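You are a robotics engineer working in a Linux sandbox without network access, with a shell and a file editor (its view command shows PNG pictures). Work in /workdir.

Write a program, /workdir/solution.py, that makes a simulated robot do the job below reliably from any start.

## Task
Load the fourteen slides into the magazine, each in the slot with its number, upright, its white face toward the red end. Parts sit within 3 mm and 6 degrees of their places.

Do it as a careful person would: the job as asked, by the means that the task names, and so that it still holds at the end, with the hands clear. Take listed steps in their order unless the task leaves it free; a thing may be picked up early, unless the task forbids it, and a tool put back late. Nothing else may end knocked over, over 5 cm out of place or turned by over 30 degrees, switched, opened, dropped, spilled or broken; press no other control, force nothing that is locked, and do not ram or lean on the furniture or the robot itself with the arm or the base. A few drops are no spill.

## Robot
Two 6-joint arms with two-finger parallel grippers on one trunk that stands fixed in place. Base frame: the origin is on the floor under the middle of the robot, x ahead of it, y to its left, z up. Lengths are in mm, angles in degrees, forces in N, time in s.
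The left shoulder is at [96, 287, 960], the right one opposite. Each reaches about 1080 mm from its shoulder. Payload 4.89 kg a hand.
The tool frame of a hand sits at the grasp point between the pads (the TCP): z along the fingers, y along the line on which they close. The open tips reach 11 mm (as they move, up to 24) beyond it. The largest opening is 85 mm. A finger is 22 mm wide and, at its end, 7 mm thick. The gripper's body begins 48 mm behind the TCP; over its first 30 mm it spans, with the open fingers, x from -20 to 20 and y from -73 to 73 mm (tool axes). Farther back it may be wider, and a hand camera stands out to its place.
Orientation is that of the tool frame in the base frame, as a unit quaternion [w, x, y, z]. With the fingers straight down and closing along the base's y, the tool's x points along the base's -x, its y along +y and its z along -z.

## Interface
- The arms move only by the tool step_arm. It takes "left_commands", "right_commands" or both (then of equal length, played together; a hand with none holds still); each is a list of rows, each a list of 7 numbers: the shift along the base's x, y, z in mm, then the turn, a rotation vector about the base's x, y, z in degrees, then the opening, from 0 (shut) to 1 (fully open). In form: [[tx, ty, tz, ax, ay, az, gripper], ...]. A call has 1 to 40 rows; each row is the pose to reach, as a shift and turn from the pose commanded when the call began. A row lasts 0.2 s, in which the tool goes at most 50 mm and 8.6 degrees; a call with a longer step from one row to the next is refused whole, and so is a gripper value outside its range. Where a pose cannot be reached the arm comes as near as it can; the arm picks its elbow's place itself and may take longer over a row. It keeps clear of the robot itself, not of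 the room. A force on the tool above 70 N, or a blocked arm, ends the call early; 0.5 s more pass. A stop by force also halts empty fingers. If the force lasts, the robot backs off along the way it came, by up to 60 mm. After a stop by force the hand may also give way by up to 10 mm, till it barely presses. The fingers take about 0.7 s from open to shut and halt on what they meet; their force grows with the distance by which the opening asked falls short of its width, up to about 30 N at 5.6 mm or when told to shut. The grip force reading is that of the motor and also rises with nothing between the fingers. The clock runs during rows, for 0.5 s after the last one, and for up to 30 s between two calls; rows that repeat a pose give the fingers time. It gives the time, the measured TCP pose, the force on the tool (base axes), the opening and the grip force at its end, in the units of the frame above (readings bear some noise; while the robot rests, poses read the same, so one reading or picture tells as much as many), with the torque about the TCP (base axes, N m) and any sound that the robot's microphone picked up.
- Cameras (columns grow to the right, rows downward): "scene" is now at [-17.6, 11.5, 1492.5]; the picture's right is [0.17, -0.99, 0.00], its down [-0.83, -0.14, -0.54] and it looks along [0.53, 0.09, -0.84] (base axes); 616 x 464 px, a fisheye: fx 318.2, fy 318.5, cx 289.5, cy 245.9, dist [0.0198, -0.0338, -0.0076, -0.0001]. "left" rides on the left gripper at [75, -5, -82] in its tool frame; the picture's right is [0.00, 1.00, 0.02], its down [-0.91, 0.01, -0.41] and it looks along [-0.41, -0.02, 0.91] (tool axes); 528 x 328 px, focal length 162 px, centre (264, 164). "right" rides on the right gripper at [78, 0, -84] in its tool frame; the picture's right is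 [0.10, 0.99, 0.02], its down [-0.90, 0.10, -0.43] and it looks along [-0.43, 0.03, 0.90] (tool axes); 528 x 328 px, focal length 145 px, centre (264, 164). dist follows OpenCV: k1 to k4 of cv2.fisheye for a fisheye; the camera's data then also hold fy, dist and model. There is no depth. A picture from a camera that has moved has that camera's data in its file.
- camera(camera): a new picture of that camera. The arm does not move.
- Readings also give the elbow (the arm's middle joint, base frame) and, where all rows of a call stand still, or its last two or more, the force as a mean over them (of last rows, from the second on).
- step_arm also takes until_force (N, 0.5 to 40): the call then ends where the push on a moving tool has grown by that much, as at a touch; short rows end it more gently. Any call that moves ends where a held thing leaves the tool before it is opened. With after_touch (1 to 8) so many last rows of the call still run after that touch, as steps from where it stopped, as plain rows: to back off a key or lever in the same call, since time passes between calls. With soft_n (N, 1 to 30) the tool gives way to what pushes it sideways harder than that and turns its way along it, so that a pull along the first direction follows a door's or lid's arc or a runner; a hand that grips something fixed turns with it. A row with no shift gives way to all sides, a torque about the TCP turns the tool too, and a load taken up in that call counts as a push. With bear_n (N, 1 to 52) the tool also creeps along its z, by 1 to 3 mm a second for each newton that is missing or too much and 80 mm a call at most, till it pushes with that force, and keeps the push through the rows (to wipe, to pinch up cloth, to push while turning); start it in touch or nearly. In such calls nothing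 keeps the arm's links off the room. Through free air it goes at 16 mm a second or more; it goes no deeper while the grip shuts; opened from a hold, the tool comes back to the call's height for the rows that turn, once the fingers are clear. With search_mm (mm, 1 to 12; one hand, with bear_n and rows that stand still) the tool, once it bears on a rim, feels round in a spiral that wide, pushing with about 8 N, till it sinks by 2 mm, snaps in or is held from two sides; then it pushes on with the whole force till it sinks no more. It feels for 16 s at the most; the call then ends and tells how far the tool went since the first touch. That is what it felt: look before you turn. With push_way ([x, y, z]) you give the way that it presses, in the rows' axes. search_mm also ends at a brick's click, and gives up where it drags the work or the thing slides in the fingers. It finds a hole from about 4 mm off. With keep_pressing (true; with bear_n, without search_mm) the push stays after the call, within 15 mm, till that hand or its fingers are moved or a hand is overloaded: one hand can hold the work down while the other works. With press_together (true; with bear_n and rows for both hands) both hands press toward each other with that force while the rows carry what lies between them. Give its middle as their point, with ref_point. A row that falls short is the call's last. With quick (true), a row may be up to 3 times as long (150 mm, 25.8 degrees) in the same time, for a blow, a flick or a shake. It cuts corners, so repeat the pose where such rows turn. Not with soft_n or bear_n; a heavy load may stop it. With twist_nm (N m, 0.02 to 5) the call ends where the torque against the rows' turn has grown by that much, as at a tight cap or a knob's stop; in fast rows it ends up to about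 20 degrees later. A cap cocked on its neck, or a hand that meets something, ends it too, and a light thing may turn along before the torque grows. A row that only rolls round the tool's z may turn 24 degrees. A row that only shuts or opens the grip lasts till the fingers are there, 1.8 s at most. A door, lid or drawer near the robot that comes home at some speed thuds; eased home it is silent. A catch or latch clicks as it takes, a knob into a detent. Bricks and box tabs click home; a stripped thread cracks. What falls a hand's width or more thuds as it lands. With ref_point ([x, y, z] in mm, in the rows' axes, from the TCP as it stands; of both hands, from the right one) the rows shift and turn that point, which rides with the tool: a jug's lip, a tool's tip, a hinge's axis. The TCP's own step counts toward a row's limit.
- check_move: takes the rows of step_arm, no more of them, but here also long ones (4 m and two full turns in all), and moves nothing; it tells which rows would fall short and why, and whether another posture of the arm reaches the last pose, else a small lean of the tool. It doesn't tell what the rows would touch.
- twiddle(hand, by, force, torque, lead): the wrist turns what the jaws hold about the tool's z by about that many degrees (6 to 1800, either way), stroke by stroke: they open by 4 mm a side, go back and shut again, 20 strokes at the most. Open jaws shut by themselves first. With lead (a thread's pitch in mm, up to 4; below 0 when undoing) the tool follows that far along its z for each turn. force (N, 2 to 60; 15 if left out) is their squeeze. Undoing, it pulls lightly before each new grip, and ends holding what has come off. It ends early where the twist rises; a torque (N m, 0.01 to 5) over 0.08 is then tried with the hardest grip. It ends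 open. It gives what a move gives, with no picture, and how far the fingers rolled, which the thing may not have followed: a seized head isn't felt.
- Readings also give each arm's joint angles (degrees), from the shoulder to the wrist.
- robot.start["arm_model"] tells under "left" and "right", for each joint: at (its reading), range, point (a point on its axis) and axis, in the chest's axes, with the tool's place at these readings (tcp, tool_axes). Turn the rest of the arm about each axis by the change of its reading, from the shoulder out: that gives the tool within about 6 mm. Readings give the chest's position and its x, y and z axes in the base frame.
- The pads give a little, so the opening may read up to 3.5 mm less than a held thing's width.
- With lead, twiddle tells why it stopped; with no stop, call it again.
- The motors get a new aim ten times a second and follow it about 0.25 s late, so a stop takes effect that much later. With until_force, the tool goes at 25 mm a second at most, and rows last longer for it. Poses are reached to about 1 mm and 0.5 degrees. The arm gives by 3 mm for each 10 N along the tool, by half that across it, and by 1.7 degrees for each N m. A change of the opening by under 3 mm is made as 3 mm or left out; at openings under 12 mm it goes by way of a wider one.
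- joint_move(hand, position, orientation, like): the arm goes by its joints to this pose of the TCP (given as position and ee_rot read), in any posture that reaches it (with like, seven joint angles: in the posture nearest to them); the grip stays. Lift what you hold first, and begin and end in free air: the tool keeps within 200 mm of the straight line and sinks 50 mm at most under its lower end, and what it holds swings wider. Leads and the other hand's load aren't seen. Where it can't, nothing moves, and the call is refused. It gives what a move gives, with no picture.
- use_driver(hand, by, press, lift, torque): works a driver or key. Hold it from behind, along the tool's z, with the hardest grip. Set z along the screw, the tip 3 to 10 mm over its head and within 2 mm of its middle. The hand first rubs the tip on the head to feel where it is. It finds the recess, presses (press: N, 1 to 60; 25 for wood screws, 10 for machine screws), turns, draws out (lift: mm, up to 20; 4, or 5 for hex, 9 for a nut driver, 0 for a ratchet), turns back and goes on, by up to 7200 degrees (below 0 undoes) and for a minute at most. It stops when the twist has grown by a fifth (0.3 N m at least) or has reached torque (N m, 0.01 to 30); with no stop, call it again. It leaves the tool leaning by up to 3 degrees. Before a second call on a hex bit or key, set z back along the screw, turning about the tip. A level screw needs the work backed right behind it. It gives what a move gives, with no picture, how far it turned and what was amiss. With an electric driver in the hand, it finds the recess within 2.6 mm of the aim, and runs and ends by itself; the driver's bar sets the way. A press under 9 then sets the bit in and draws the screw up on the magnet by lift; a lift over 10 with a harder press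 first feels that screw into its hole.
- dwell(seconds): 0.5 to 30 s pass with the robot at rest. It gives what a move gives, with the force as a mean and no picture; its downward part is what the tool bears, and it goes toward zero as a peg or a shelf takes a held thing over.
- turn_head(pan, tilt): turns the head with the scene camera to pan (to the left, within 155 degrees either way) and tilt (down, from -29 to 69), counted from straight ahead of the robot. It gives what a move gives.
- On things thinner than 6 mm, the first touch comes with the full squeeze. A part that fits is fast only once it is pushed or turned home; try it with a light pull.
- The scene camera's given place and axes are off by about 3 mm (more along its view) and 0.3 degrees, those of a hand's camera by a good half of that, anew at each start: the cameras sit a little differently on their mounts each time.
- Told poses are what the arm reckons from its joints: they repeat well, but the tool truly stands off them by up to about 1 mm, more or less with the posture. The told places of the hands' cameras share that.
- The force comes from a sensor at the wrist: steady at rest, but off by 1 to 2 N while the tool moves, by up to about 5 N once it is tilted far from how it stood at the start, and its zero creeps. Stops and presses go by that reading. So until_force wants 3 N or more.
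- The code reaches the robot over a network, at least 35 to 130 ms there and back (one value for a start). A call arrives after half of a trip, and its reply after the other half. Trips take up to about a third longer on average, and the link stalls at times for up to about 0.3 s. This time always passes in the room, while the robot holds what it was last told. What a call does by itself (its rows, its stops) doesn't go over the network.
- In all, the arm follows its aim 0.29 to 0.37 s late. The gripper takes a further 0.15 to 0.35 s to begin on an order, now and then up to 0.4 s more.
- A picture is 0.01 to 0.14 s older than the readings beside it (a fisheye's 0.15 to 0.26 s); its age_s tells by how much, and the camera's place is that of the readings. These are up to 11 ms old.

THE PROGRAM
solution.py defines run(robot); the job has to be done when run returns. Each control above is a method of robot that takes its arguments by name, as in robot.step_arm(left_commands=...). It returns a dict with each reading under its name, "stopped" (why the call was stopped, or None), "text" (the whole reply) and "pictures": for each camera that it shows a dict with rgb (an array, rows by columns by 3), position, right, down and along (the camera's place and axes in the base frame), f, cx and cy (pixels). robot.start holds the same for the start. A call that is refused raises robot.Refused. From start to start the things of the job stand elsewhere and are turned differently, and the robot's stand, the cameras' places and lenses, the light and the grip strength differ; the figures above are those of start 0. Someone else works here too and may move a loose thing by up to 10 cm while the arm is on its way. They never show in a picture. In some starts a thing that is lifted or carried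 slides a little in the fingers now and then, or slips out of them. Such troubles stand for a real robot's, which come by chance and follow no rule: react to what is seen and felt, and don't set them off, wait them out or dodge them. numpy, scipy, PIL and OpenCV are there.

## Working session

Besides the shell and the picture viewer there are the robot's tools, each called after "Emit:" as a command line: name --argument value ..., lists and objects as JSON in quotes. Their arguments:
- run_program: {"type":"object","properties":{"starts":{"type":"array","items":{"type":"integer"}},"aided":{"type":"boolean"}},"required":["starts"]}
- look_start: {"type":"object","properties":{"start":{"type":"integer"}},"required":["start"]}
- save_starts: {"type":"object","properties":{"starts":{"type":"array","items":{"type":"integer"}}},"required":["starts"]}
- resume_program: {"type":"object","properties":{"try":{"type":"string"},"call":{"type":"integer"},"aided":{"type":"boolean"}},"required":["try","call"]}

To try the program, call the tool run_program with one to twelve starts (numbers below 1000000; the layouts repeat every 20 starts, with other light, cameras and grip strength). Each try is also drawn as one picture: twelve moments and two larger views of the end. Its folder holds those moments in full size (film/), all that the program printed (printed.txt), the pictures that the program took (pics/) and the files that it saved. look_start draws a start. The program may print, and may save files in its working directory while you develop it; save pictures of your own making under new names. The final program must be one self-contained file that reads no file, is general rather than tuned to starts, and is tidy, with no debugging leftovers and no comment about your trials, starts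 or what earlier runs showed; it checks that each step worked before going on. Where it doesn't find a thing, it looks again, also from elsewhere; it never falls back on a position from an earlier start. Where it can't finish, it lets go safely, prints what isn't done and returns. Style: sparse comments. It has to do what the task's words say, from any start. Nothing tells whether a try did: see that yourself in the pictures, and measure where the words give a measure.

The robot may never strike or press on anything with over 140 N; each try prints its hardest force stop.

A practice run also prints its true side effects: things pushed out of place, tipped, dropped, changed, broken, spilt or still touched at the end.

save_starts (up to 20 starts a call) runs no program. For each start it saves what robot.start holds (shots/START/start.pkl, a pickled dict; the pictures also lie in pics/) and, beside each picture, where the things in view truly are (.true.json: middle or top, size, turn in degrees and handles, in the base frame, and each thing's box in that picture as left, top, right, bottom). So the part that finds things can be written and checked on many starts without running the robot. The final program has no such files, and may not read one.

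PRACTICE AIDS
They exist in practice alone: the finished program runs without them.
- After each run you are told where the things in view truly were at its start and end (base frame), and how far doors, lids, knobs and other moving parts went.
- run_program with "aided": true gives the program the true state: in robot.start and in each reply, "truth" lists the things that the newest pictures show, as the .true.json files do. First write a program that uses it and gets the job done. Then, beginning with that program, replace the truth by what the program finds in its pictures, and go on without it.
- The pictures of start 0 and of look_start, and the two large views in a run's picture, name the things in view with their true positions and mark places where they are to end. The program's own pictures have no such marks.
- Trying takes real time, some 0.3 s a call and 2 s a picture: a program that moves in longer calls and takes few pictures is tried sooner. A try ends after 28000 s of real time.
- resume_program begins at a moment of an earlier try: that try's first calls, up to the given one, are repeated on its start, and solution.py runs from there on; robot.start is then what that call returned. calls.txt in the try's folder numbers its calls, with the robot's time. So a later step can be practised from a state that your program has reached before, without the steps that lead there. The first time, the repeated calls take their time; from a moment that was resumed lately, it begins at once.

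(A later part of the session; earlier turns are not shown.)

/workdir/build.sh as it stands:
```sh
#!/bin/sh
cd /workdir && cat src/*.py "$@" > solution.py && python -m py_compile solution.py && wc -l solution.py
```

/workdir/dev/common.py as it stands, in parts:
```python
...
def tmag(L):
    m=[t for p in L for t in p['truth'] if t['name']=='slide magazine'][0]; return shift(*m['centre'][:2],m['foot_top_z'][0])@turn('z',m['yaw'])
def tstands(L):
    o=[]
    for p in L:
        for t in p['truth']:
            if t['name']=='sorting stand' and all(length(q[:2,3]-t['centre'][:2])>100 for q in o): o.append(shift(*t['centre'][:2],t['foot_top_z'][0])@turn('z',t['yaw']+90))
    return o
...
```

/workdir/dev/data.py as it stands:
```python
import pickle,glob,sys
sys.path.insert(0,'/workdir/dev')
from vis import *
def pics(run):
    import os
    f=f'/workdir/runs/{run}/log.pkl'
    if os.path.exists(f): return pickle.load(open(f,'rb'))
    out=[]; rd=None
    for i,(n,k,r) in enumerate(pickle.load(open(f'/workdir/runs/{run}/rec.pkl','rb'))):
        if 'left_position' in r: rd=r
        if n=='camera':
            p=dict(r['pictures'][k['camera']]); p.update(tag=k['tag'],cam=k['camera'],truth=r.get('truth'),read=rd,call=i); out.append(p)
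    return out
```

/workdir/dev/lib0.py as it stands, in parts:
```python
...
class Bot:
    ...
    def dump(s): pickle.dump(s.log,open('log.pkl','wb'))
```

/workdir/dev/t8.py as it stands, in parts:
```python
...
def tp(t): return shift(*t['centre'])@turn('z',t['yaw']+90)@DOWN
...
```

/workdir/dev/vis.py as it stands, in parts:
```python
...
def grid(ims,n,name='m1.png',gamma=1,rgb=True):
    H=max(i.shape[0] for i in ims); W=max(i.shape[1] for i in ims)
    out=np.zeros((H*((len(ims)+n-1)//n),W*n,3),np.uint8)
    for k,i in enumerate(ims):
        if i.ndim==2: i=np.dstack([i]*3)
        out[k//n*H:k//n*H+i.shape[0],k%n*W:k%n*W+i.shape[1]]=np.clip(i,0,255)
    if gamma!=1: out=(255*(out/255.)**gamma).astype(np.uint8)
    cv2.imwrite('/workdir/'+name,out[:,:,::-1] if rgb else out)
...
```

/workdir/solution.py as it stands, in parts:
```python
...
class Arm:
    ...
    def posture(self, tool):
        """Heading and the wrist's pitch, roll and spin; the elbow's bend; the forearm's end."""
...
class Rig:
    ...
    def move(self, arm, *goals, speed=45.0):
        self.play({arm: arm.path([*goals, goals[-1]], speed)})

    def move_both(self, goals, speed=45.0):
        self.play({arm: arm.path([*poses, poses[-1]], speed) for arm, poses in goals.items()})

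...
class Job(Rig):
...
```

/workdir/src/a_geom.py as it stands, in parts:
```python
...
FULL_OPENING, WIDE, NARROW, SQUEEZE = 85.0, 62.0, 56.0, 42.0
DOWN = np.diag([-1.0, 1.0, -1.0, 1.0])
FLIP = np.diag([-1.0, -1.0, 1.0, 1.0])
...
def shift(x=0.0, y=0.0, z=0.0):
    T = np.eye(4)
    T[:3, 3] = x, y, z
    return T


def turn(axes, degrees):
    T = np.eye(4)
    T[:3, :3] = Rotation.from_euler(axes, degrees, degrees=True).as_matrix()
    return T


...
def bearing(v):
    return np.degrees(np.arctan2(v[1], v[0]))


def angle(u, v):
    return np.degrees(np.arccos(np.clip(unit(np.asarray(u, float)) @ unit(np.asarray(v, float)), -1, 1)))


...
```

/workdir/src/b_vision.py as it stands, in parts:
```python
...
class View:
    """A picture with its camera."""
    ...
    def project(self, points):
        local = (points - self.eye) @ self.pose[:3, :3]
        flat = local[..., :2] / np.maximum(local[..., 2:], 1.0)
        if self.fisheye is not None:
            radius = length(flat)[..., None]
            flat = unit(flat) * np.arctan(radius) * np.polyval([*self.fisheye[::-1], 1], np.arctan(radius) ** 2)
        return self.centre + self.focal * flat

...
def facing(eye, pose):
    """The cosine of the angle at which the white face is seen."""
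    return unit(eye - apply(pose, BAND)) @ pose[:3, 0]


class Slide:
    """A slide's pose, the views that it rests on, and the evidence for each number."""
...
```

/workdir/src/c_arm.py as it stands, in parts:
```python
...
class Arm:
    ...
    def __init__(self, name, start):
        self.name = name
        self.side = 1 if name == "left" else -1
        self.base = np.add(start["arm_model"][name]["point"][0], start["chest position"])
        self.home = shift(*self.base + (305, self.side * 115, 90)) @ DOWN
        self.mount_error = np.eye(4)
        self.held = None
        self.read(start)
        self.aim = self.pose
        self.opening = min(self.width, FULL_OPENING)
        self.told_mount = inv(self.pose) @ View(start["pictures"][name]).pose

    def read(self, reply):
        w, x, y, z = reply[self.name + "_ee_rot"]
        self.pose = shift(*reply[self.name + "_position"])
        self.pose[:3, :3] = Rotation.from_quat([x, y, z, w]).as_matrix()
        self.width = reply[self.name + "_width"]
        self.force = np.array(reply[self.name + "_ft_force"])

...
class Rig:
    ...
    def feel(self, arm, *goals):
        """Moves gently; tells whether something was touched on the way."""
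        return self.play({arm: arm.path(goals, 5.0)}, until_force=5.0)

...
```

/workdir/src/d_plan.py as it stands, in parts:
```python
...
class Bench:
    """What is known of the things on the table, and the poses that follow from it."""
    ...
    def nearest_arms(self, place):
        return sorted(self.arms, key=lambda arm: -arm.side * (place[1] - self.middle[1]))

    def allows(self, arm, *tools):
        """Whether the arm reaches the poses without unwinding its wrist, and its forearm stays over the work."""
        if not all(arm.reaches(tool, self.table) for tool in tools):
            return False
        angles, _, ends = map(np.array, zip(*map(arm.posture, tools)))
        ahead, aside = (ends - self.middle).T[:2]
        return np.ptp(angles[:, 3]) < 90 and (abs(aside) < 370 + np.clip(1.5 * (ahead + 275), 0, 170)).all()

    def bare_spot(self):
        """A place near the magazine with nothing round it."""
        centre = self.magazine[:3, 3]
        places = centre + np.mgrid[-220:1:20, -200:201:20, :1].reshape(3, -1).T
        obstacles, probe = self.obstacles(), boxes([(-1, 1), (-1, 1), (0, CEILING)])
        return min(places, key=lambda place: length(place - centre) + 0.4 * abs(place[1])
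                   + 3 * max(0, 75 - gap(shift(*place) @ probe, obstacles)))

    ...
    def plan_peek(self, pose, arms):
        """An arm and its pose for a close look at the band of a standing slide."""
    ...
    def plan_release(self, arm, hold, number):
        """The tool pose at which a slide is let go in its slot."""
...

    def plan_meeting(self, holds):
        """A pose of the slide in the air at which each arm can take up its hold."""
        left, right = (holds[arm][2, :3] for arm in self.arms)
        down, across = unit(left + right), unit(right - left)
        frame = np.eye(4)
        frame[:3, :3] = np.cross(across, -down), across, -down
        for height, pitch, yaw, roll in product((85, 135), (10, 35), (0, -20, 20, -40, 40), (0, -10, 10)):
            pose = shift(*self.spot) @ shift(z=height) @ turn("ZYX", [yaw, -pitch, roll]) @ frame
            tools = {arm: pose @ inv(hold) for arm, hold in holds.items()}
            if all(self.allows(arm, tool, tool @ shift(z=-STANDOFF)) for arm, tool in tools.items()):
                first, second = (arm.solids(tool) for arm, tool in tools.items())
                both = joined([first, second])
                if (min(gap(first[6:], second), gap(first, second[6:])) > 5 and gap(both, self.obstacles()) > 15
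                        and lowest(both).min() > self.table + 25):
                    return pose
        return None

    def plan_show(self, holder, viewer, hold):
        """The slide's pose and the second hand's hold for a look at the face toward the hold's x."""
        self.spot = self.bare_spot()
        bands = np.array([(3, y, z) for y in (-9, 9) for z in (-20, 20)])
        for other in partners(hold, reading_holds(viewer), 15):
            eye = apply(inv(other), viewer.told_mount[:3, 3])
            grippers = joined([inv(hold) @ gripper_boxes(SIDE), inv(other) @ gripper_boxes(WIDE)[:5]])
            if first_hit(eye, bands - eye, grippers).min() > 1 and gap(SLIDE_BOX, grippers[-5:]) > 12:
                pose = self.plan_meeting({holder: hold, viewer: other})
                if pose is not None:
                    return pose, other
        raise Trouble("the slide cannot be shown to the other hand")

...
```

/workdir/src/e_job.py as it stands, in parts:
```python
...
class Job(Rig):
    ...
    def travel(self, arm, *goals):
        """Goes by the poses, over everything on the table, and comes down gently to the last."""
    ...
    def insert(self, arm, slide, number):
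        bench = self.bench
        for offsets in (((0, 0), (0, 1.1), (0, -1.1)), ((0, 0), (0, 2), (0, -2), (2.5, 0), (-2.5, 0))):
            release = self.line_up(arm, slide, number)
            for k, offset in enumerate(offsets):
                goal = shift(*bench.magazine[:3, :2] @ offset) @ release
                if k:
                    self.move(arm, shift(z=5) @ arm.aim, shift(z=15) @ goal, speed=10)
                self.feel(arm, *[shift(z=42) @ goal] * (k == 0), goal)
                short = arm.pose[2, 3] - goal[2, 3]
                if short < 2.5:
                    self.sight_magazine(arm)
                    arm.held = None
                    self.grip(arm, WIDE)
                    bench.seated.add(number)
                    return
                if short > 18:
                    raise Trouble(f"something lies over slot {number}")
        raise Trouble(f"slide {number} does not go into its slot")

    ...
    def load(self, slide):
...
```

```bash
cd /workdir && cat > dev/t22.py <<'E'
from t8 import *
import json
def bench(s):
    st=pickle.load(open(f'shots/{s}/start.pkl','rb')); T={}
    for f in glob.glob(f'shots/{s}/pics/*.true.json'):
        for t in [v for v in json.load(open(f)).values() if isinstance(v,list)][0]:
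            if 'centre' in t: T[tuple(t['centre'])]=t
    L=[dict(truth=list(T.values()))]
    b=Bench([Arm(n,st) for n in('left','right')]); b.magazine=tmag(L); b.table=b.magazine[2,3]; b.stands=tstands(L)
    b.loose=[Slide(tp(t),[]) for t in T.values() if t['name']=='mounted slide']
    for sg in(1,-1):
        if not any((x[1,3]-b.magazine[1,3])*sg>0 for x in b.stands):
            P=[x.pose for x in b.loose if (x.pose[1,3]-b.magazine[1,3])*sg>0 and abs(x.pose[2,3]-b.table-47)<3]; c=np.mean(P,0)[:3,3]; n=P[0][:3,0]*np.sign(P[0][0,0])
            b.stands.append(shift(*c[:2],b.table)@turn('z',bearing(n)))
    b.middle=np.mean([b.magazine,*b.stands],0)[:3,3]
    for a in b.arms: a.opening=WIDE
    return b
def tr(f,*a):
    t=time.time()
    try: return f(*a),round(time.time()-t,1)
    except Trouble as e: return None,round(time.time()-t,1)
if __name__=='__main__':
  for s in range(10):
    b=bench(s); o=[]
    for x in b.loose:
        pk=b.plan_peek(x.pose,b.nearest_arms(x.pose[:3,3])); r,t=tr(b.plan_pick,x)
        o.append((pk[0].name[0] if pk else '-')+('X' if not r else r[0].name[0].upper()+'%d'%round(angle(r[1][:3,2],(0,0,1)))+'wg'[int(r[1][0,0]<0)]+('!' if b.plan_release(r[0],r[1],7) is None else '')+('n' if r[2]<60 else '')))
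    print(s,[tr(b.plan_survey,c[:3,3],0)[0][0].name[0] for c in b.stands],' '.join(o),t,(b.bare_spot()-b.magazine[:3,3])[:2])
    o=[]
    for a,c in (b.arms,b.arms[::-1]):
        for nm,h in (('can',shift(z=36.5)),('flip',shift(z=36.5)@FLIP),('up',shift(z=36.5)@DOWN),('side',shift(z=36.5)@turn('x',90)),('flat',shift(z=20.3)@turn('y',90)),('flatd',shift(z=20.3)@turn('y',-90)),('flatq',shift(z=20.3)@turn('y',-90)@turn('x',90)),('t30',shift(-8,0,20.3)@turn('y',-30)@shift(z=16.2)@FLIP)):
            a.held=h; a.width=50; r,t=tr(b.plan_show,a,c,h); r2,t2=tr(b.plan_handover,a,c,7); a.held=None
            o.append('%s:%s/%s(%.0f)'%(nm,'%.1f'%facing(c.told_mount[:3,3],r[1]) if r else 'X','X' if not r2 else 1 if b.plan_release(c,r2[1],7) is not None else 2,t+t2))
    print('   ',' '.join(o),flush=True)
E
time python dev/t22.py
```

```text
0 ['l', 'r'] rR15w! lL0w lL0w rR0w lL0w lL0w rR0w lL0w lL0w rR0w lL0w rR30w! rL15w rR0w 0.0 [ -20. -120.]
    can:1.0/2(0) flip:1.0/2(0) up:0.9/2(0) side:1.0/2(0) flat:0.7/1(0) flatd:0.7/1(0) flatq:0.7/1(0) t30:1.0/2(0) can:1.0/2(0) flip:1.0/2(0) up:1.0/2(0) side:1.0/2(0) flat:0.7/1(0) flatd:0.4/1(0) flatq:0.8/1(0) t30:1.0/2(0)
1 ['l', 'r'] lL0g rR0w rR0w lL0w lL0w lL0g rR0w rR0w rR0w rR0w lL0g lL0g lL0w rR0w 0.0 [-160.  -60.]
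    can:1.0/2(0) flip:1.0/2(0) up:1.0/2(0) side:1.0/2(0) flat:0.7/1(0) flatd:0.6/1(0) flatq:0.8/1(0) t30:1.0/2(0) can:1.0/2(0) flip:1.0/2(0) up:1.0/2(0) side:1.0/2(0) flat:0.7/1(0) flatd:0.6/1(0) flatq:0.7/1(0) t30:1.0/2(0)
2 ['r', 'l'] lL0w rR0w rR0w lL0w rR0w rR0w rR0w lL0w lL0w rR0w lL0w lL0w lL0w rR0w 0.0 [ -80. -120.]
    can:1.0/2(0) flip:1.0/2(0) up:1.0/2(0) side:1.0/2(0) flat:0.8/1(0) flatd:0.6/1(0) flatq:0.8/1(0) t30:1.0/2(0) can:1.0/2(0) flip:1.0/2(0) up:0.9/2(0) side:1.0/2(0) flat:0.7/1(0) flatd:0.6/1(0) flatq:0.8/1(0) t30:1.0/2(0)
3 ['r', 'l'] rR0w lL0w rR0w rR0w lL0w lL0w rR15w! lL0g rR0w lL0w lL0w rR0w rR0w lL0w 0.0 [ -40. -120.]
    can:1.0/2(0) flip:1.0/2(0) up:1.0/2(0) side:1.0/2(0) flat:0.6/1(0) flatd:0.6/1(0) flatq:0.7/1(0) t30:1.0/2(0) can:1.0/2(0) flip:1.0/2(0) up:1.0/2(0) side:1.0/2(0) flat:0.7/1(0) flatd:0.6/1(0) flatq:0.6/1(0) t30:1.0/2(0)
4 ['r', 'l'] lL0w lL0w lL0w lL0w lL0w lL0w lL0w rR0w rR0w rR0w rR0w rR0g rR0w rR0w 0.0 [   0. -100.]
    can:1.0/2(0) flip:1.0/2(0) up:1.0/2(0) side:1.0/2(0) flat:0.7/1(0) flatd:0.6/1(0) flatq:0.8/1(0) t30:1.0/2(0) can:1.0/2(0) flip:1.0/2(0) up:1.0/2(0) side:1.0/2(0) flat:0.7/1(0) flatd:0.6/1(0) flatq:0.8/1(0) t30:1.0/2(0)
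5 ['l', 'r'] lL0w lL0g lL0w lL0w lL0g lL0g lL0w rR0w rR0w rR0w rR0w rR0w rR0w rR0w 0.0 [ -20. -180.]
    can:0.9/2(2) flip:0.9/2(2) up:1.0/X(4) side:1.0/2(2) flat:0.4/1(0) flatd:0.6/1(0) flatq:0.7/1(0) t30:0.9/2(0) can:0.9/2(1) flip:0.9/2(1) up:0.9/X(2) side:0.9/2(2) flat:0.7/1(0) flatd:X/1(1) flatq:0.4/1(0) t30:1.0/2(0)
6 ['l', 'r'] rR0w lL0g lL0w lL0w lL0g lL0g rR0w rR0w rR0w lL0w rR0w lL0w rR0w rR0w 0.0 [-120.  -40.]
    can:1.0/2(0) flip:1.0/2(0) up:1.0/2(0) side:1.0/2(0) flat:0.7/1(0) flatd:0.7/1(0) flatq:0.8/1(0) t30:1.0/2(0) can:1.0/2(0) flip:1.0/2(0) up:1.0/2(0) side:1.0/2(0) flat:0.7/1(0) flatd:0.6/1(0) flatq:0.6/1(0) t30:1.0/2(0)
7 ['r', 'l'] lL0w lL0w lL0w lL0w lL0w lL0w lL0w rR0w rR0w rR0w rR0w rR0w rR0w rR0w 0.0 [ -40. -120.]
    can:1.0/2(0) flip:1.0/2(0) up:1.0/2(0) side:1.0/2(0) flat:0.7/1(0) flatd:0.6/1(0) flatq:0.8/1(0) t30:1.0/2(0) can:1.0/2(0) flip:1.0/2(0) up:1.0/2(0) side:1.0/2(0) flat:0.7/1(0) flatd:0.6/1(0) flatq:0.6/1(0) t30:1.0/2(0)
8 ['r', 'l'] lL15w rR0w lL0w rR0w rR0w rR0w lL0w rR0w lL0g lL0w rR0g lL0w rR0w lL0g 0.0 [ -40. -120.]
    can:1.0/2(0) flip:1.0/2(0) up:1.0/2(0) side:1.0/2(0) flat:0.7/1(0) flatd:0.6/1(0) flatq:0.6/1(0) t30:1.0/2(0) can:1.0/2(0) flip:1.0/2(0) up:1.0/2(0) side:1.0/2(0) flat:0.7/1(0) flatd:0.6/1(0) flatq:0.8/1(0) t30:1.0/2(0)
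9 ['r', 'l'] lL0g lL0w lL0g lL0w lL0g lL0w lL0w rR0w rR0w rR0w rR0g rR0w rR0w rR0w 0.0 [-120.  -40.]
    can:1.0/2(0) flip:1.0/2(0) up:1.0/2(0) side:1.0/2(0) flat:0.7/1(0) flatd:0.6/1(0) flatq:0.8/1(0) t30:1.0/2(0) can:1.0/2(0) flip:1.0/2(0) up:1.0/2(0) side:1.0/2(0) flat:0.7/1(0) flatd:0.6/1(0) flatq:0.8/1(0) t30:1.0/2(0)
real	0m47.207s
user	0m47.317s
sys	0m0.059s
```

```bash
cd /workdir && python - <<'E'
s=open('src/d_plan.py').read()
s=s.replace("product((85, 135), (10, 35)","product((85, 135, 190), (10, 35)")
s=s.replace("def plan_meeting(self, holds):","def plan_meeting(self, spot, holds):").replace("shift(*self.spot)","shift(*spot)").replace("self.spot = self.bare_spot()","spot = self.bare_spot()").replace("self.plan_meeting({","self.plan_meeting(spot, {")
open('src/d_plan.py','w').write(s)
E
./build.sh dev/rec.py
```

```text
1442 solution.py
```

Emit:
run_program --starts '[20,2,41]' --aided true

```text
start 20: the program ran to its end; ended at 4 s after 2 calls; force stops 0; side effects: none; picture: runs/011_start20/film.png
truly, at the start (base frame, mm): slide magazine middle [772.0, 113.0, 756.0], turned -178.0 degrees; mounted slide middle [940.0, -138.0, 798.0], turned -117.0 degrees; mounted slide middle [888.0, 553.0, 786.0], turned 59.0 degrees; mounted slide middle [751.0, 453.0, 774.0], turned 59.0 degrees; mounted slide middle [882.0, -109.0, 786.0], turned 63.0 degrees; mounted slide middle [807.0, 419.0, 786.0], turned 59.0 degrees; mounted slide middle [786.0, 538.0, 773.0], turned -115.0 degrees; mounted slide middle [847.0, -179.0, 786.0], turned 63.0 degrees; mounted slide middle [943.0, 519.0, 798.0], turned 59.0 degrees; mounted slide middle [847.0, 486.0, 786.0], turned -121.0 degrees; mounted slide middle [810.0, -75.0,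 773.0], turned -114.0 degrees; mounted slide middle [863.0, 386.0, 798.0], turned 59.0 degrees; mounted slide middle [975.0, -68.0, 798.0], turned -116.0 degrees; mounted slide middle [916.0, -39.0, 786.0], turned -116.0 degrees; mounted slide middle [858.0, -11.0, 774.0], turned 64.0 degrees; sorting stand middle [882.0, -109.0, 761.0], turned -116.0 degrees
truly, at the end (base frame, mm): slide magazine middle [772.0, 113.0, 756.0], turned -178.0 degrees; mounted slide middle [940.0, -138.0, 798.0], turned -117.0 degrees; mounted slide middle [888.0, 553.0, 786.0], turned 59.0 degrees; mounted slide middle [751.0, 453.0, 774.0], turned 59.0 degrees; mounted slide middle [882.0, -109.0, 786.0], turned 63.0 degrees; mounted slide middle [807.0, 419.0, 786.0], turned 59.0 degrees; mounted slide middle [786.0, 538.0, 773.0], turned -115.0 degrees; mounted slide middle [847.0, -179.0, 786.0], turned 63.0 degrees; mounted slide middle [943.0, 519.0, 798.0], turned 59.0 degrees; mounted slide middle [847.0, 486.0, 786.0], turned -121.0 degrees; mounted slide middle [810.0, -75.0, 773.0], turned -114.0 degrees; mounted slide middle [863.0, 386.0, 798.0], turned 59.0 degrees; mounted slide middle [975.0, -68.0, 798.0], turned -116.0 degrees; mounted slide middle [916.0, -39.0, 786.0], turned -116.0 degrees; mounted slide middle [858.0, -11.0, 774.0], turned 64.0 degrees; sorting stand middle [882.0, -109.0, 761.0], turned -116.0 degrees
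Stopped: stopped in row 6 (left hand): the arm was blocked; the commanded pose is now the measured one
Stopped: stopped in row 4 (left hand): the arm was blocked; the commanded pose is now the measured one
Not done: slides [1, 2, 3, 4, 5, 6, 7, 8, 9, 10, 11, 12, 13, 14] are not in their slots.

start 2: the program ran to its end; ended at 120 s after 59 calls; force stops 0; side effects: slide is still touched; picture: runs/011_start2/film.png
truly, at the start (base frame, mm): slide magazine middle [609.0, 61.0, 749.0], turned 3.0 degrees; mounted slide middle [777.0, 191.0, 780.0], turned -70.0 degrees; mounted slide middle [634.0, -181.0, 780.0], turned 49.0 degrees; mounted slide middle [583.0, -241.0, 780.0], turned -131.0 degrees; mounted slide middle [722.0, 337.0, 780.0], turned -70.0 degrees; mounted slide middle [592.0, -151.0, 767.0], turned 58.0 degrees; mounted slide middle [625.0, -72.0, 767.0], turned 43.0 degrees; mounted slide middle [734.0, -165.0, 792.0], turned -131.0 degrees; mounted slide middle [783.0, 360.0, 792.0], turned 110.0 degrees; mounted slide middle [677.0, 236.0, 767.0], turned -71.0 degrees; mounted slide middle [683.0, -224.0, 792.0], turned -131.0 degrees; mounted slide middle [728.0, 176.0, 767.0], turned 108.0 degrees; mounted slide middle [838.0, 214.0, 792.0], turned -70.0 degrees; mounted slide middle [750.0, 264.0, 780.0], turned 110.0 degrees; mounted slide middle [685.0, -122.0, 780.0], turned -131.0 degrees; sorting stand middle [634.0, -181.0, 755.0], turned -131.0 degrees
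truly, at the end (base frame, mm): slide magazine middle [609.0, 61.0, 749.0], turned 3.0 degrees; mounted slide middle [777.0, 191.0, 780.0], turned -70.0 degrees; mounted slide middle [634.0, -181.0, 780.0], turned 49.0 degrees; mounted slide middle [583.0, -241.0, 780.0], turned -131.0 degrees; mounted slide middle [722.0, 337.0, 780.0], turned -70.0 degrees; mounted slide middle [592.0, -151.0, 767.0], turned 58.0 degrees; mounted slide middle [625.0, -72.0, 767.0], turned 43.0 degrees; mounted slide middle [734.0, -165.0, 792.0], turned -131.0 degrees; mounted slide middle [783.0, 360.0, 792.0], turned 110.0 degrees; mounted slide middle [677.0, 236.0, 792.0], turned -71.0 degrees; mounted slide middle [683.0, -224.0, 792.0], turned -131.0 degrees; mounted slide middle [728.0, 176.0, 767.0], turned 108.0 degrees; mounted slide middle [838.0, 214.0, 792.0], turned -70.0 degrees; mounted slide middle [750.0, 264.0, 780.0], turned 110.0 degrees; mounted slide middle [685.0, -122.0, 780.0], turned -131.0 degrees; sorting stand middle [750.0, 264.0, 755.0], turned -70.0 degrees
Traceback (most recent call last):
  File "solution.py", line 1438, in run
    _run(rec)
    ~~~~^^^^^
  File "solution.py", line 1376, in run
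    step()
    ~~~~^^
  File "solution.py", line 1360, in load_all
    self.load(slide)
    ~~~~~~~~~^^^^^^^
  File "solution.py", line 1411, in g
    try: r = f(*a, **k)
             ~^^^^^^^^^
  File "solution.py", line 1329, in load
    self.insert(arm, slide, number)
    ~~~~~~~~~~~^^^^^^^^^^^^^^^^^^^^
  File "solution.py", line 1282, in insert
    release = self.line_up(arm, slide, number)
  File "solution.py", line 1274, in line_up
    self.travel(arm, *[beside] * bench.allows(arm, beside, above), above)
                      ~~~~~~~~~^~~~~~~~~~~~~~~~~~~~~~~~~~~~~~~~~~
TypeError: can't multiply sequence by non-int of type 'numpy.bool'

start 41: the program ran to its end; ended at 138 s after 66 calls; force stops 0; side effects: slide is still touched; picture: runs/011_start41/film.png
truly, at the start (base frame, mm): slide magazine middle [639.0, 47.0, 754.0], turned -166.0 degrees; mounted slide middle [650.0, 258.0, 772.0], turned 91.0 degrees; mounted slide middle [685.0, -275.0, 784.0], turned 67.0 degrees; mounted slide middle [716.0, -204.0, 784.0], turned 67.0 degrees; mounted slide middle [712.0, 415.0, 784.0], turned -89.0 degrees; mounted slide middle [777.0, 416.0, 796.0], turned -89.0 degrees; mounted slide middle [714.0, 337.0, 784.0], turned 91.0 degrees; mounted slide middle [696.0, -118.0, 771.0], turned -110.0 degrees; mounted slide middle [807.0, -159.0, 796.0], turned 66.0 degrees; mounted slide middle [748.0, -133.0, 784.0], turned 66.0 degrees; mounted slide middle [776.0, -230.0, 796.0], turned 66.0 degrees; mounted slide middle [634.0, 317.0, 771.0], turned 93.0 degrees; mounted slide middle [780.0, 260.0, 796.0], turned 90.0 degrees; mounted slide middle [715.0, 259.0, 784.0], turned -90.0 degrees; mounted slide middle [647.0, -165.0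, 771.0], turned 58.0 degrees; sorting stand middle [716.0, -204.0, 759.0], turned -114.0 degrees
truly, at the end (base frame, mm): slide magazine middle [639.0, 47.0, 754.0], turned -166.0 degrees; mounted slide middle [650.0, 258.0, 772.0], turned 91.0 degrees; mounted slide middle [685.0, -275.0, 784.0], turned 67.0 degrees; mounted slide middle [716.0, -204.0, 784.0], turned 67.0 degrees; mounted slide middle [712.0, 415.0, 784.0], turned -89.0 degrees; mounted slide middle [777.0, 416.0, 796.0], turned -89.0 degrees; mounted slide middle [714.0, 337.0, 784.0], turned 91.0 degrees; mounted slide middle [696.0, -118.0, 771.0], turned -110.0 degrees; mounted slide middle [807.0, -159.0, 796.0], turned 66.0 degrees; mounted slide middle [748.0, -133.0, 784.0], turned 66.0 degrees; mounted slide middle [776.0, -230.0, 796.0], turned 66.0 degrees; mounted slide middle [634.0, 317.0, 797.0], turned 93.0 degrees; mounted slide middle [780.0, 260.0, 796.0], turned 90.0 degrees; mounted slide middle [715.0, 259.0, 784.0], turned -90.0 degrees; mounted slide middle [647.0, -165.0, 771.0], turned 58.0 degrees; sorting stand middle [714.0, 337.0, 759.0], turned -89.0 degrees
Traceback (most recent call last):
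  File "solution.py", line 1438, in run
    _run(rec)
    ~~~~^^^^^
  File "solution.py", line 1376, in run
    step()
    ~~~~^^
  File "solution.py", line 1360, in load_all
    self.load(slide)
    ~~~~~~~~~^^^^^^^
  File "solution.py", line 1411, in g
    try: r = f(*a, **k)
             ~^^^^^^^^^
  File "solution.py", line 1329, in load
    self.insert(arm, slide, number)
    ~~~~~~~~~~~^^^^^^^^^^^^^^^^^^^^
  File "solution.py", line 1282, in insert
    release = self.line_up(arm, slide, number)
  File "solution.py", line 1274, in line_up
    self.travel(arm, *[beside] * bench.allows(arm, beside, above), above)
                      ~~~~~~~~~^~~~~~~~~~~~~~~~~~~~~~~~~~~~~~~~~~
TypeError: can't multiply sequence by non-int of type 'numpy.bool'
```

```bash
cd /workdir && python - <<'E'
import pickle,numpy as np
L=pickle.load(open('runs/011_start20/rec.pkl','rb'))
for n,k,r in L: print(n,{q:r[q] for q in r if q.startswith('left') and 'allow' not in q})
print(np.round(L[1][1]['left_commands'],1)[-1]); print(L[0][2]['arm_model']['left']['point'])
E
cat runs/011_start41/notes.txt; ls runs/011_start20 runs/011_start20/film
```

```text
start {'left_position': [490.8, 438.6, 1082.3], 'left_ee_rot': [-0.001, 0.002, 1.0, 0.001], 'left_ft_force': [0.0, 0.0, 0.0], 'left_ft_torque': [0.0, 0.0, 0.0], 'left_width': 85.1, 'left_grip_force': 0.0, 'left_joint angles': [-20.5, -10.6, 0.0, 108.4, 97.8, 90.1, -20.7], 'left_elbow': [-11.0, 385.8, 1378.0]}
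step_arm {'left_position': [393.7, 512.6, 1054.1], 'left_ee_rot': [-0.001, 0.001, 1.0, -0.006], 'left_ft_force': [-0.5, -0.3, 0.1], 'left_ft_torque': [0.04, -0.04, 0.02], 'left_width': 85.1, 'left_grip_force': 0.2, 'left_joint angles': [-38.7, -23.3, 0.0, 121.1, 97.2, 89.6, -38.8], 'left_elbow': [-67.1, 308.9, 1350.1]}
step_arm {'left_position': [380.7, 522.9, 1040.2], 'left_ee_rot': [0.0, 0.001, 1.0, -0.005], 'left_ft_force': [0.0, 0.1, -0.1], 'left_ft_torque': [-0.01, -0.01, 0.02], 'left_width': 85.1, 'left_grip_force': 0.1, 'left_joint angles': [-41.6, -24.6, 0.0, 123.9, 98.9, 89.5, -41.7], 'left_elbow': [-67.0, 297.2, 1347.1]}
[-1.257e+02  9.640e+01 -3.230e+01 -1.000e-01 -1.000e-01  2.000e-01
  1.000e+00]
[[60.0, 420.0, 0.0], [108.3, 290.7, 0.0], [108.3, 290.7, 0.0], [-10.7, 386.1, 417.8], [353.0, 522.1, 364.5], [397.5, 403.2, 364.5], [491.0, 438.4, 264.4]]
3 find_magazine 0.82 [ 630.2   51.5  740.    -0.    -0.  -165.7] 
6 STOP feel_table/feel stopped in row 14 (right hand): the force on the tool changed by as mu
7 feel_table 737.1 
10 find_magazine 0.80 [ 632.4   51.4  737.1   -0.    -0.  -165.7] 
23 calibrate 0.93 [ 6.1 -5.2 -0.1  0.   0.  -0.3] [-1.4 -0.7  1.   0.1 -0.  -0. ] n=5 
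37 calibrate 0.95 [0.8 0.3 0.2 0.  0.  0.1] [-1.5 -0.7 -1.2  0.   0.1 -0.1] n=5 
43 track stand 0.65 [ 7.9 -8.7 -0.3] 
43 track stand 0.62 [ 5.7 -7.7 -0.3] 
43 find_slides [ 708. -195.  737.]: 0.72 0.50 0.53 0.60 0.56[ 686. -276.   49.] n[-0.9  0.4 -0.1] z[-0.1  0.1  1. ] 0.42 0.51[ 717. -204.   49.] n[ 0.9 -0.4  0.2] z[ 0.1 -0.1 -1. ] 
50 track stand 0.68 [ 8.5 -4.8 -1. ] 
50 track stand 0.53 [ 9.2 -4.4 -1.4] 
50 find_slides [704. 340. 737.]: 0.69 0.57 0.64 0.56 0.50 0.59 0.51 
52 slide_rating sight 0.85 
54 slide_rating sight 0.93 
56 slide_rating sight 0.57 
56 read_band 5 0.97 0.95 
58 slide_rating sight 0.64 
58 read_band 5 0.95 0.92 
58 plan_pick left [  0.    0.   36.5   0.    0.  180. ] 62.0 slide [634. 317.  34.] n[ 1.   0.1 -0. ] z[-0.  0. -1.] 
60 slide_rating sight 0.91 
62 slide_rating sight 0.94 
66 find_hold 0.66 d[ 0.1  0.5  0.2  0.  -0.3 -0.1] n=1 
runs/011_start20:
calls.txt
film
film.png
notes.txt
pics
printed.txt
rec.pkl
solution.py

runs/011_start20/film:
00_0s.png
01_0s.png
02_0s.png
03_0s.png
04_0s.png
05_0s.png
06_4s.png
07_4s.png
08_4s.png
09_4s.png
10_4s.png
11_4s.png
```

View /workdir/runs/011_start20/film.png

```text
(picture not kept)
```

```bash
cd /workdir && cat src/*.py > solution.py && cat >> solution.py <<'E'
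def run(robot):
    import pickle
    job=Job(robot); out=[]
    job.move_both({a:[shift(480,a.side*330,1030)@DOWN] for a in job.arms})
    for pan,tilt in((60,25),(120,20),(-100,20)):
        robot.turn_head(pan=pan,tilt=tilt); robot.dwell(seconds=.5); out.append(robot.camera(camera='scene')['pictures']['scene'])
    L,R=job.arms
    for T in (shift(520,200,1080)@turn('ZY',[120,-45])@DOWN@FLIP,):
        print(L.posture(T))
    T=shift(480,-50,1150)@turn('ZY',[95,-50])@DOWN
    print(R.posture(T))
    job.move(L,shift(750,330,1030)@DOWN); job.move(R,T); out.append(robot.camera(camera='right')['pictures']['right'])
    robot.turn_head(pan=80,tilt=25); robot.dwell(seconds=.5); out.append(robot.camera(camera='scene')['pictures']['scene'])
    pickle.dump(out,open('o.pkl','wb'))
E
python - <<'E'
import pickle,numpy as np
for s in (25,26,44):
    L=pickle.load(open(f'/workdir/runs/009_start{s}/rec.pkl','rb'))
    E=np.array([r['left_elbow'] for n,k,r in L if 'left_elbow' in r]); print(L[1][2]['left_elbow'],E.min(0),E.max(0))
E
```

```text
[-91.0, 348.1, 1351.2] [ -91.2  334.8 1294. ] [ 308.1  507.1 1385.2]
[-90.8, 347.8, 1351.0] [ -91.1  313.  1279. ] [ 341.1  470.9 1385.2]
[-91.1, 348.1, 1350.9] [ -91.1  298.  1224.2] [ 392.   460.  1385.2]
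```

Emit:
run_program --starts '[20]' --aided true

```text
start 20: the program ran to its end; ended at 24 s after 16 calls; force stops 0; side effects: none; picture: runs/012_start20/film.png
truly, at the start (base frame, mm): slide magazine middle [772.0, 113.0, 756.0], turned -178.0 degrees; mounted slide middle [940.0, -138.0, 798.0], turned -117.0 degrees; mounted slide middle [888.0, 553.0, 786.0], turned 59.0 degrees; mounted slide middle [751.0, 453.0, 774.0], turned 59.0 degrees; mounted slide middle [882.0, -109.0, 786.0], turned 63.0 degrees; mounted slide middle [807.0, 419.0, 786.0], turned 59.0 degrees; mounted slide middle [786.0, 538.0, 773.0], turned -115.0 degrees; mounted slide middle [847.0, -179.0, 786.0], turned 63.0 degrees; mounted slide middle [943.0, 519.0, 798.0], turned 59.0 degrees; mounted slide middle [847.0, 486.0, 786.0], turned -121.0 degrees; mounted slide middle [810.0, -75.0, 773.0], turned -114.0 degrees; mounted slide middle [863.0, 386.0, 798.0], turned 59.0 degrees; mounted slide middle [975.0, -68.0, 798.0], turned -116.0 degrees; mounted slide middle [916.0, -39.0, 786.0], turned -116.0 degrees; mounted slide middle [858.0, -11.0, 774.0], turned 64.0 degrees; sorting stand middle [882.0, -109.0, 761.0], turned -116.0 degrees
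truly, at the end (base frame, mm): slide magazine middle [772.0, 113.0, 756.0], turned -178.0 degrees; mounted slide middle [888.0, 553.0, 786.0], turned 59.0 degrees; mounted slide middle [751.0, 453.0, 774.0], turned 59.0 degrees; mounted slide middle [882.0, -109.0, 786.0], turned 63.0 degrees; mounted slide middle [807.0, 419.0, 786.0], turned 59.0 degrees; mounted slide middle [786.0, 538.0, 773.0], turned -115.0 degrees; mounted slide middle [847.0, -179.0, 786.0], turned 63.0 degrees; mounted slide middle [943.0, 519.0, 798.0], turned 59.0 degrees; mounted slide middle [847.0, 486.0, 786.0], turned -121.0 degrees; mounted slide middle [810.0, -75.0, 773.0], turned -114.0 degrees; mounted slide middle [863.0, 386.0, 798.0], turned 59.0 degrees; mounted slide middle [916.0, -39.0, 786.0], turned -116.0 degrees; mounted slide middle [858.0, -11.0, 774.0], turned 64.0 degrees; sorting stand middle [847.0, 486.0, 761.0], turned -121.0 degrees
(array([-22.27142615,  38.34112301,  25.63864241, -28.68208736]), np.float64(70.6052614123545), array([ 583.76328007,  205.53505734, 1313.15405417]))
(array([ 6.59689059, -1.90215459, 49.97348838, 87.51659213]), np.float64(105.93566446632579), array([ 412.26836411, -379.27209774, 1302.23532531]))
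```

```bash
cd /workdir && cat > dev/t23.py <<'E'
from common import *
O=pickle.load(open('runs/012_start20/o.pkl','rb')); ims=[]
for p in O:
    v=View(p); im=p['rgb'].copy()
    for P,c in (((232,555,1296),(255,0,0)),((232-34,555+43,1296),(255,0,255)),((-67,309,1350),(0,255,0)),((394,513,1054),(255,255,0))):
        if (P-v.eye)@v.pose[:3,2]>20: cv2.drawMarker(im,tuple(v.project(np.array(P,float)).astype(int).tolist()),c,0,12,2)
    ims.append(im)
grid(ims,3,gamma=.7)
E
python dev/t23.py
```

```text
(no output)
```

View /workdir/m1.png

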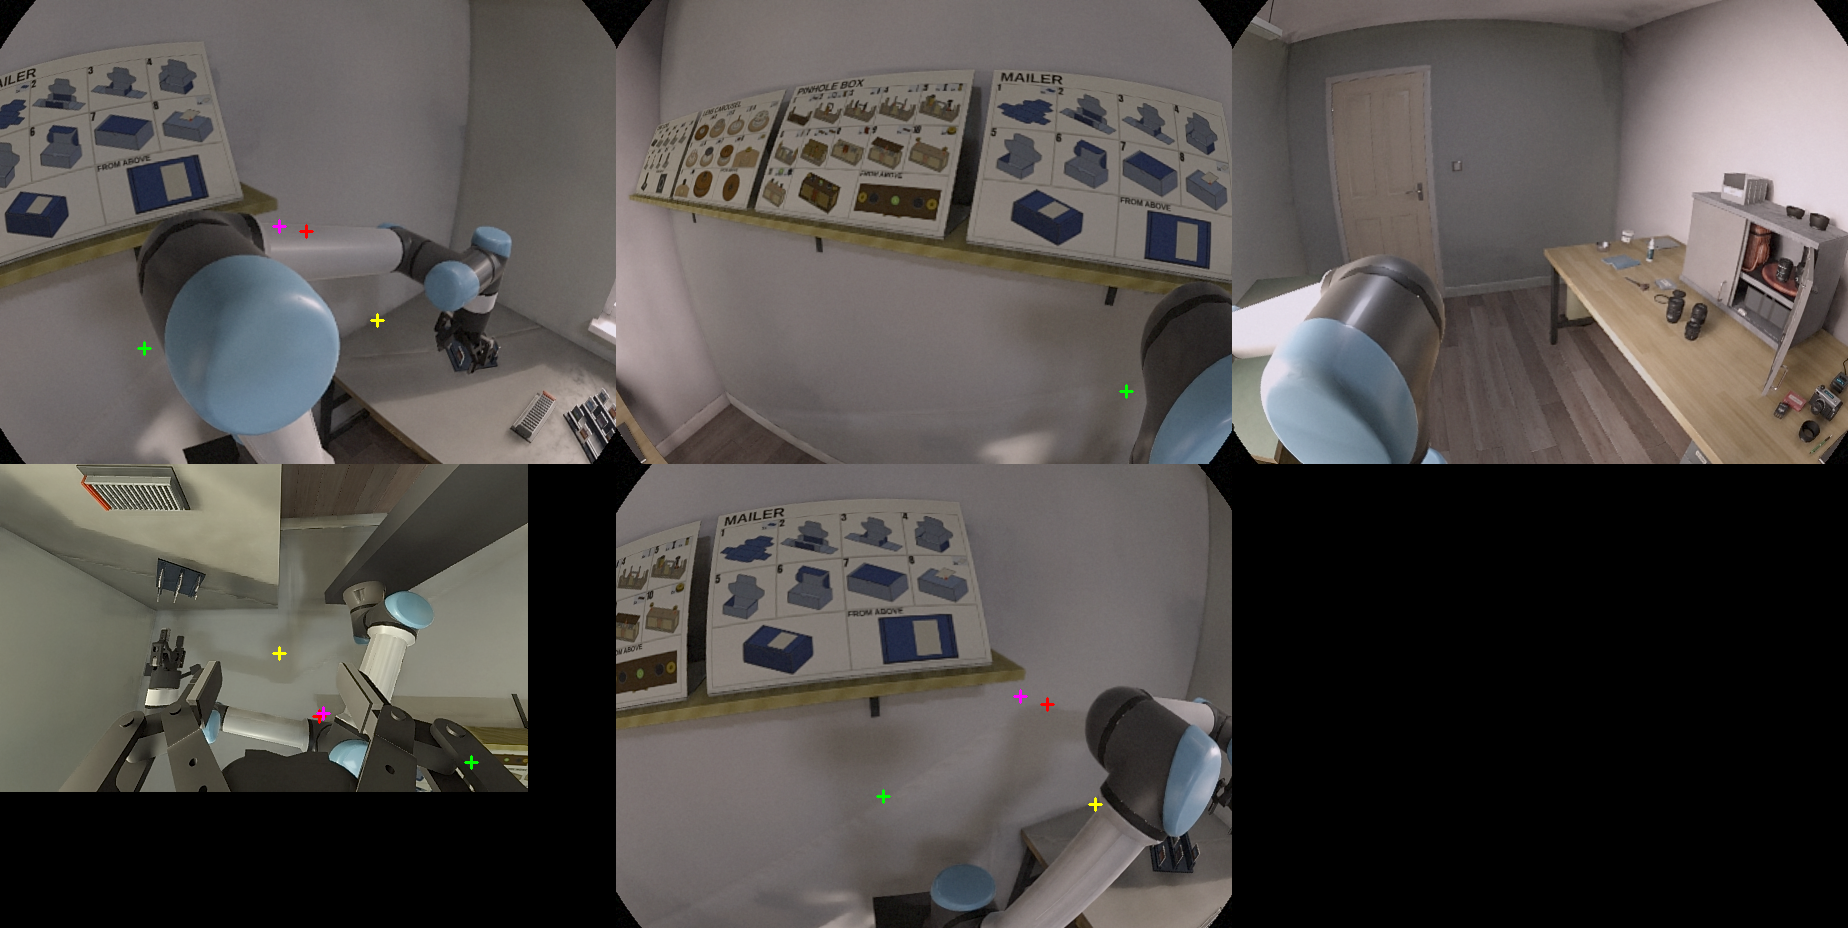

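```bash
cd /workdir && cat > dev/t23.py <<'E'
from common import *
for s in (25,26,29,41,44):
    L=pickle.load(open(f'runs/009_start{s}/rec.pkl','rb')); a=Arm('left',L[0][2]); E=[]
    for n,k,r in L:
        if 'left_position' not in r: continue
        a.read(r); E.append(a.posture(a.pose)[2])
        if 'blocked' in (r.get('stopped') or ''): print(s,r['stopped'][:40],a.pose[:3,3],a.posture(a.pose))
    print(s,max(E,key=lambda e:e[1]))
E
python dev/t23.py; python - <<'E'
s=open('/workdir/src/c_arm.py').read()
s=s.replace("(305, self.side * 115, 90)","(410, -self.side * 110, 210)")
open('/workdir/src/c_arm.py','w').write(s)
s=open('/workdir/src/e_job.py').read()
s=s.replace("        self.travel(arm, *[beside] * bench.allows(arm, beside, above), above)","        self.travel(arm, beside if bench.allows(arm, beside, above) else above, above)")
s=s.replace("""                if k:
                    self.move(arm, shift(z=5) @ arm.aim, shift(z=15) @ goal, speed=10)
                self.feel(arm, *[shift(z=42) @ goal] * (k == 0), goal)
""","""                lifted = shift(z=5 if k else 0) @ arm.aim
                self.move(arm, lifted, shift(z=lifted[2, 3] - goal[2, 3]) @ goal, speed=10)
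                self.feel(arm, goal)
""")
open('/workdir/src/e_job.py','w').write(s)
E
./build.sh dev/rec.py
```

```text
25 [ 613.03  630.55 1111.15]
26 [ 640.55  549.76 1104.33]
29 [ 254.79  503.76 1252.12]
41 [ 653.03  530.19 1103.9 ]
44 stopped in row 2 (left hand): the arm wa [509.5 262.6 948.2] (array([  18.82,   17.05,  -41.42, -113.56]), np.float64(124.22923547908974), array([ 374.46,  527.3 , 1151.01]))
44 stopped in row 2 (left hand): the arm wa [508.2 265.  950.8] (array([  19.16,   17.72,  -41.27, -114.31]), np.float64(123.90469409846867), array([ 374.13,  529.26, 1154.5 ]))
44 [ 374.13  529.26 1154.5 ]
1442 solution.py
```

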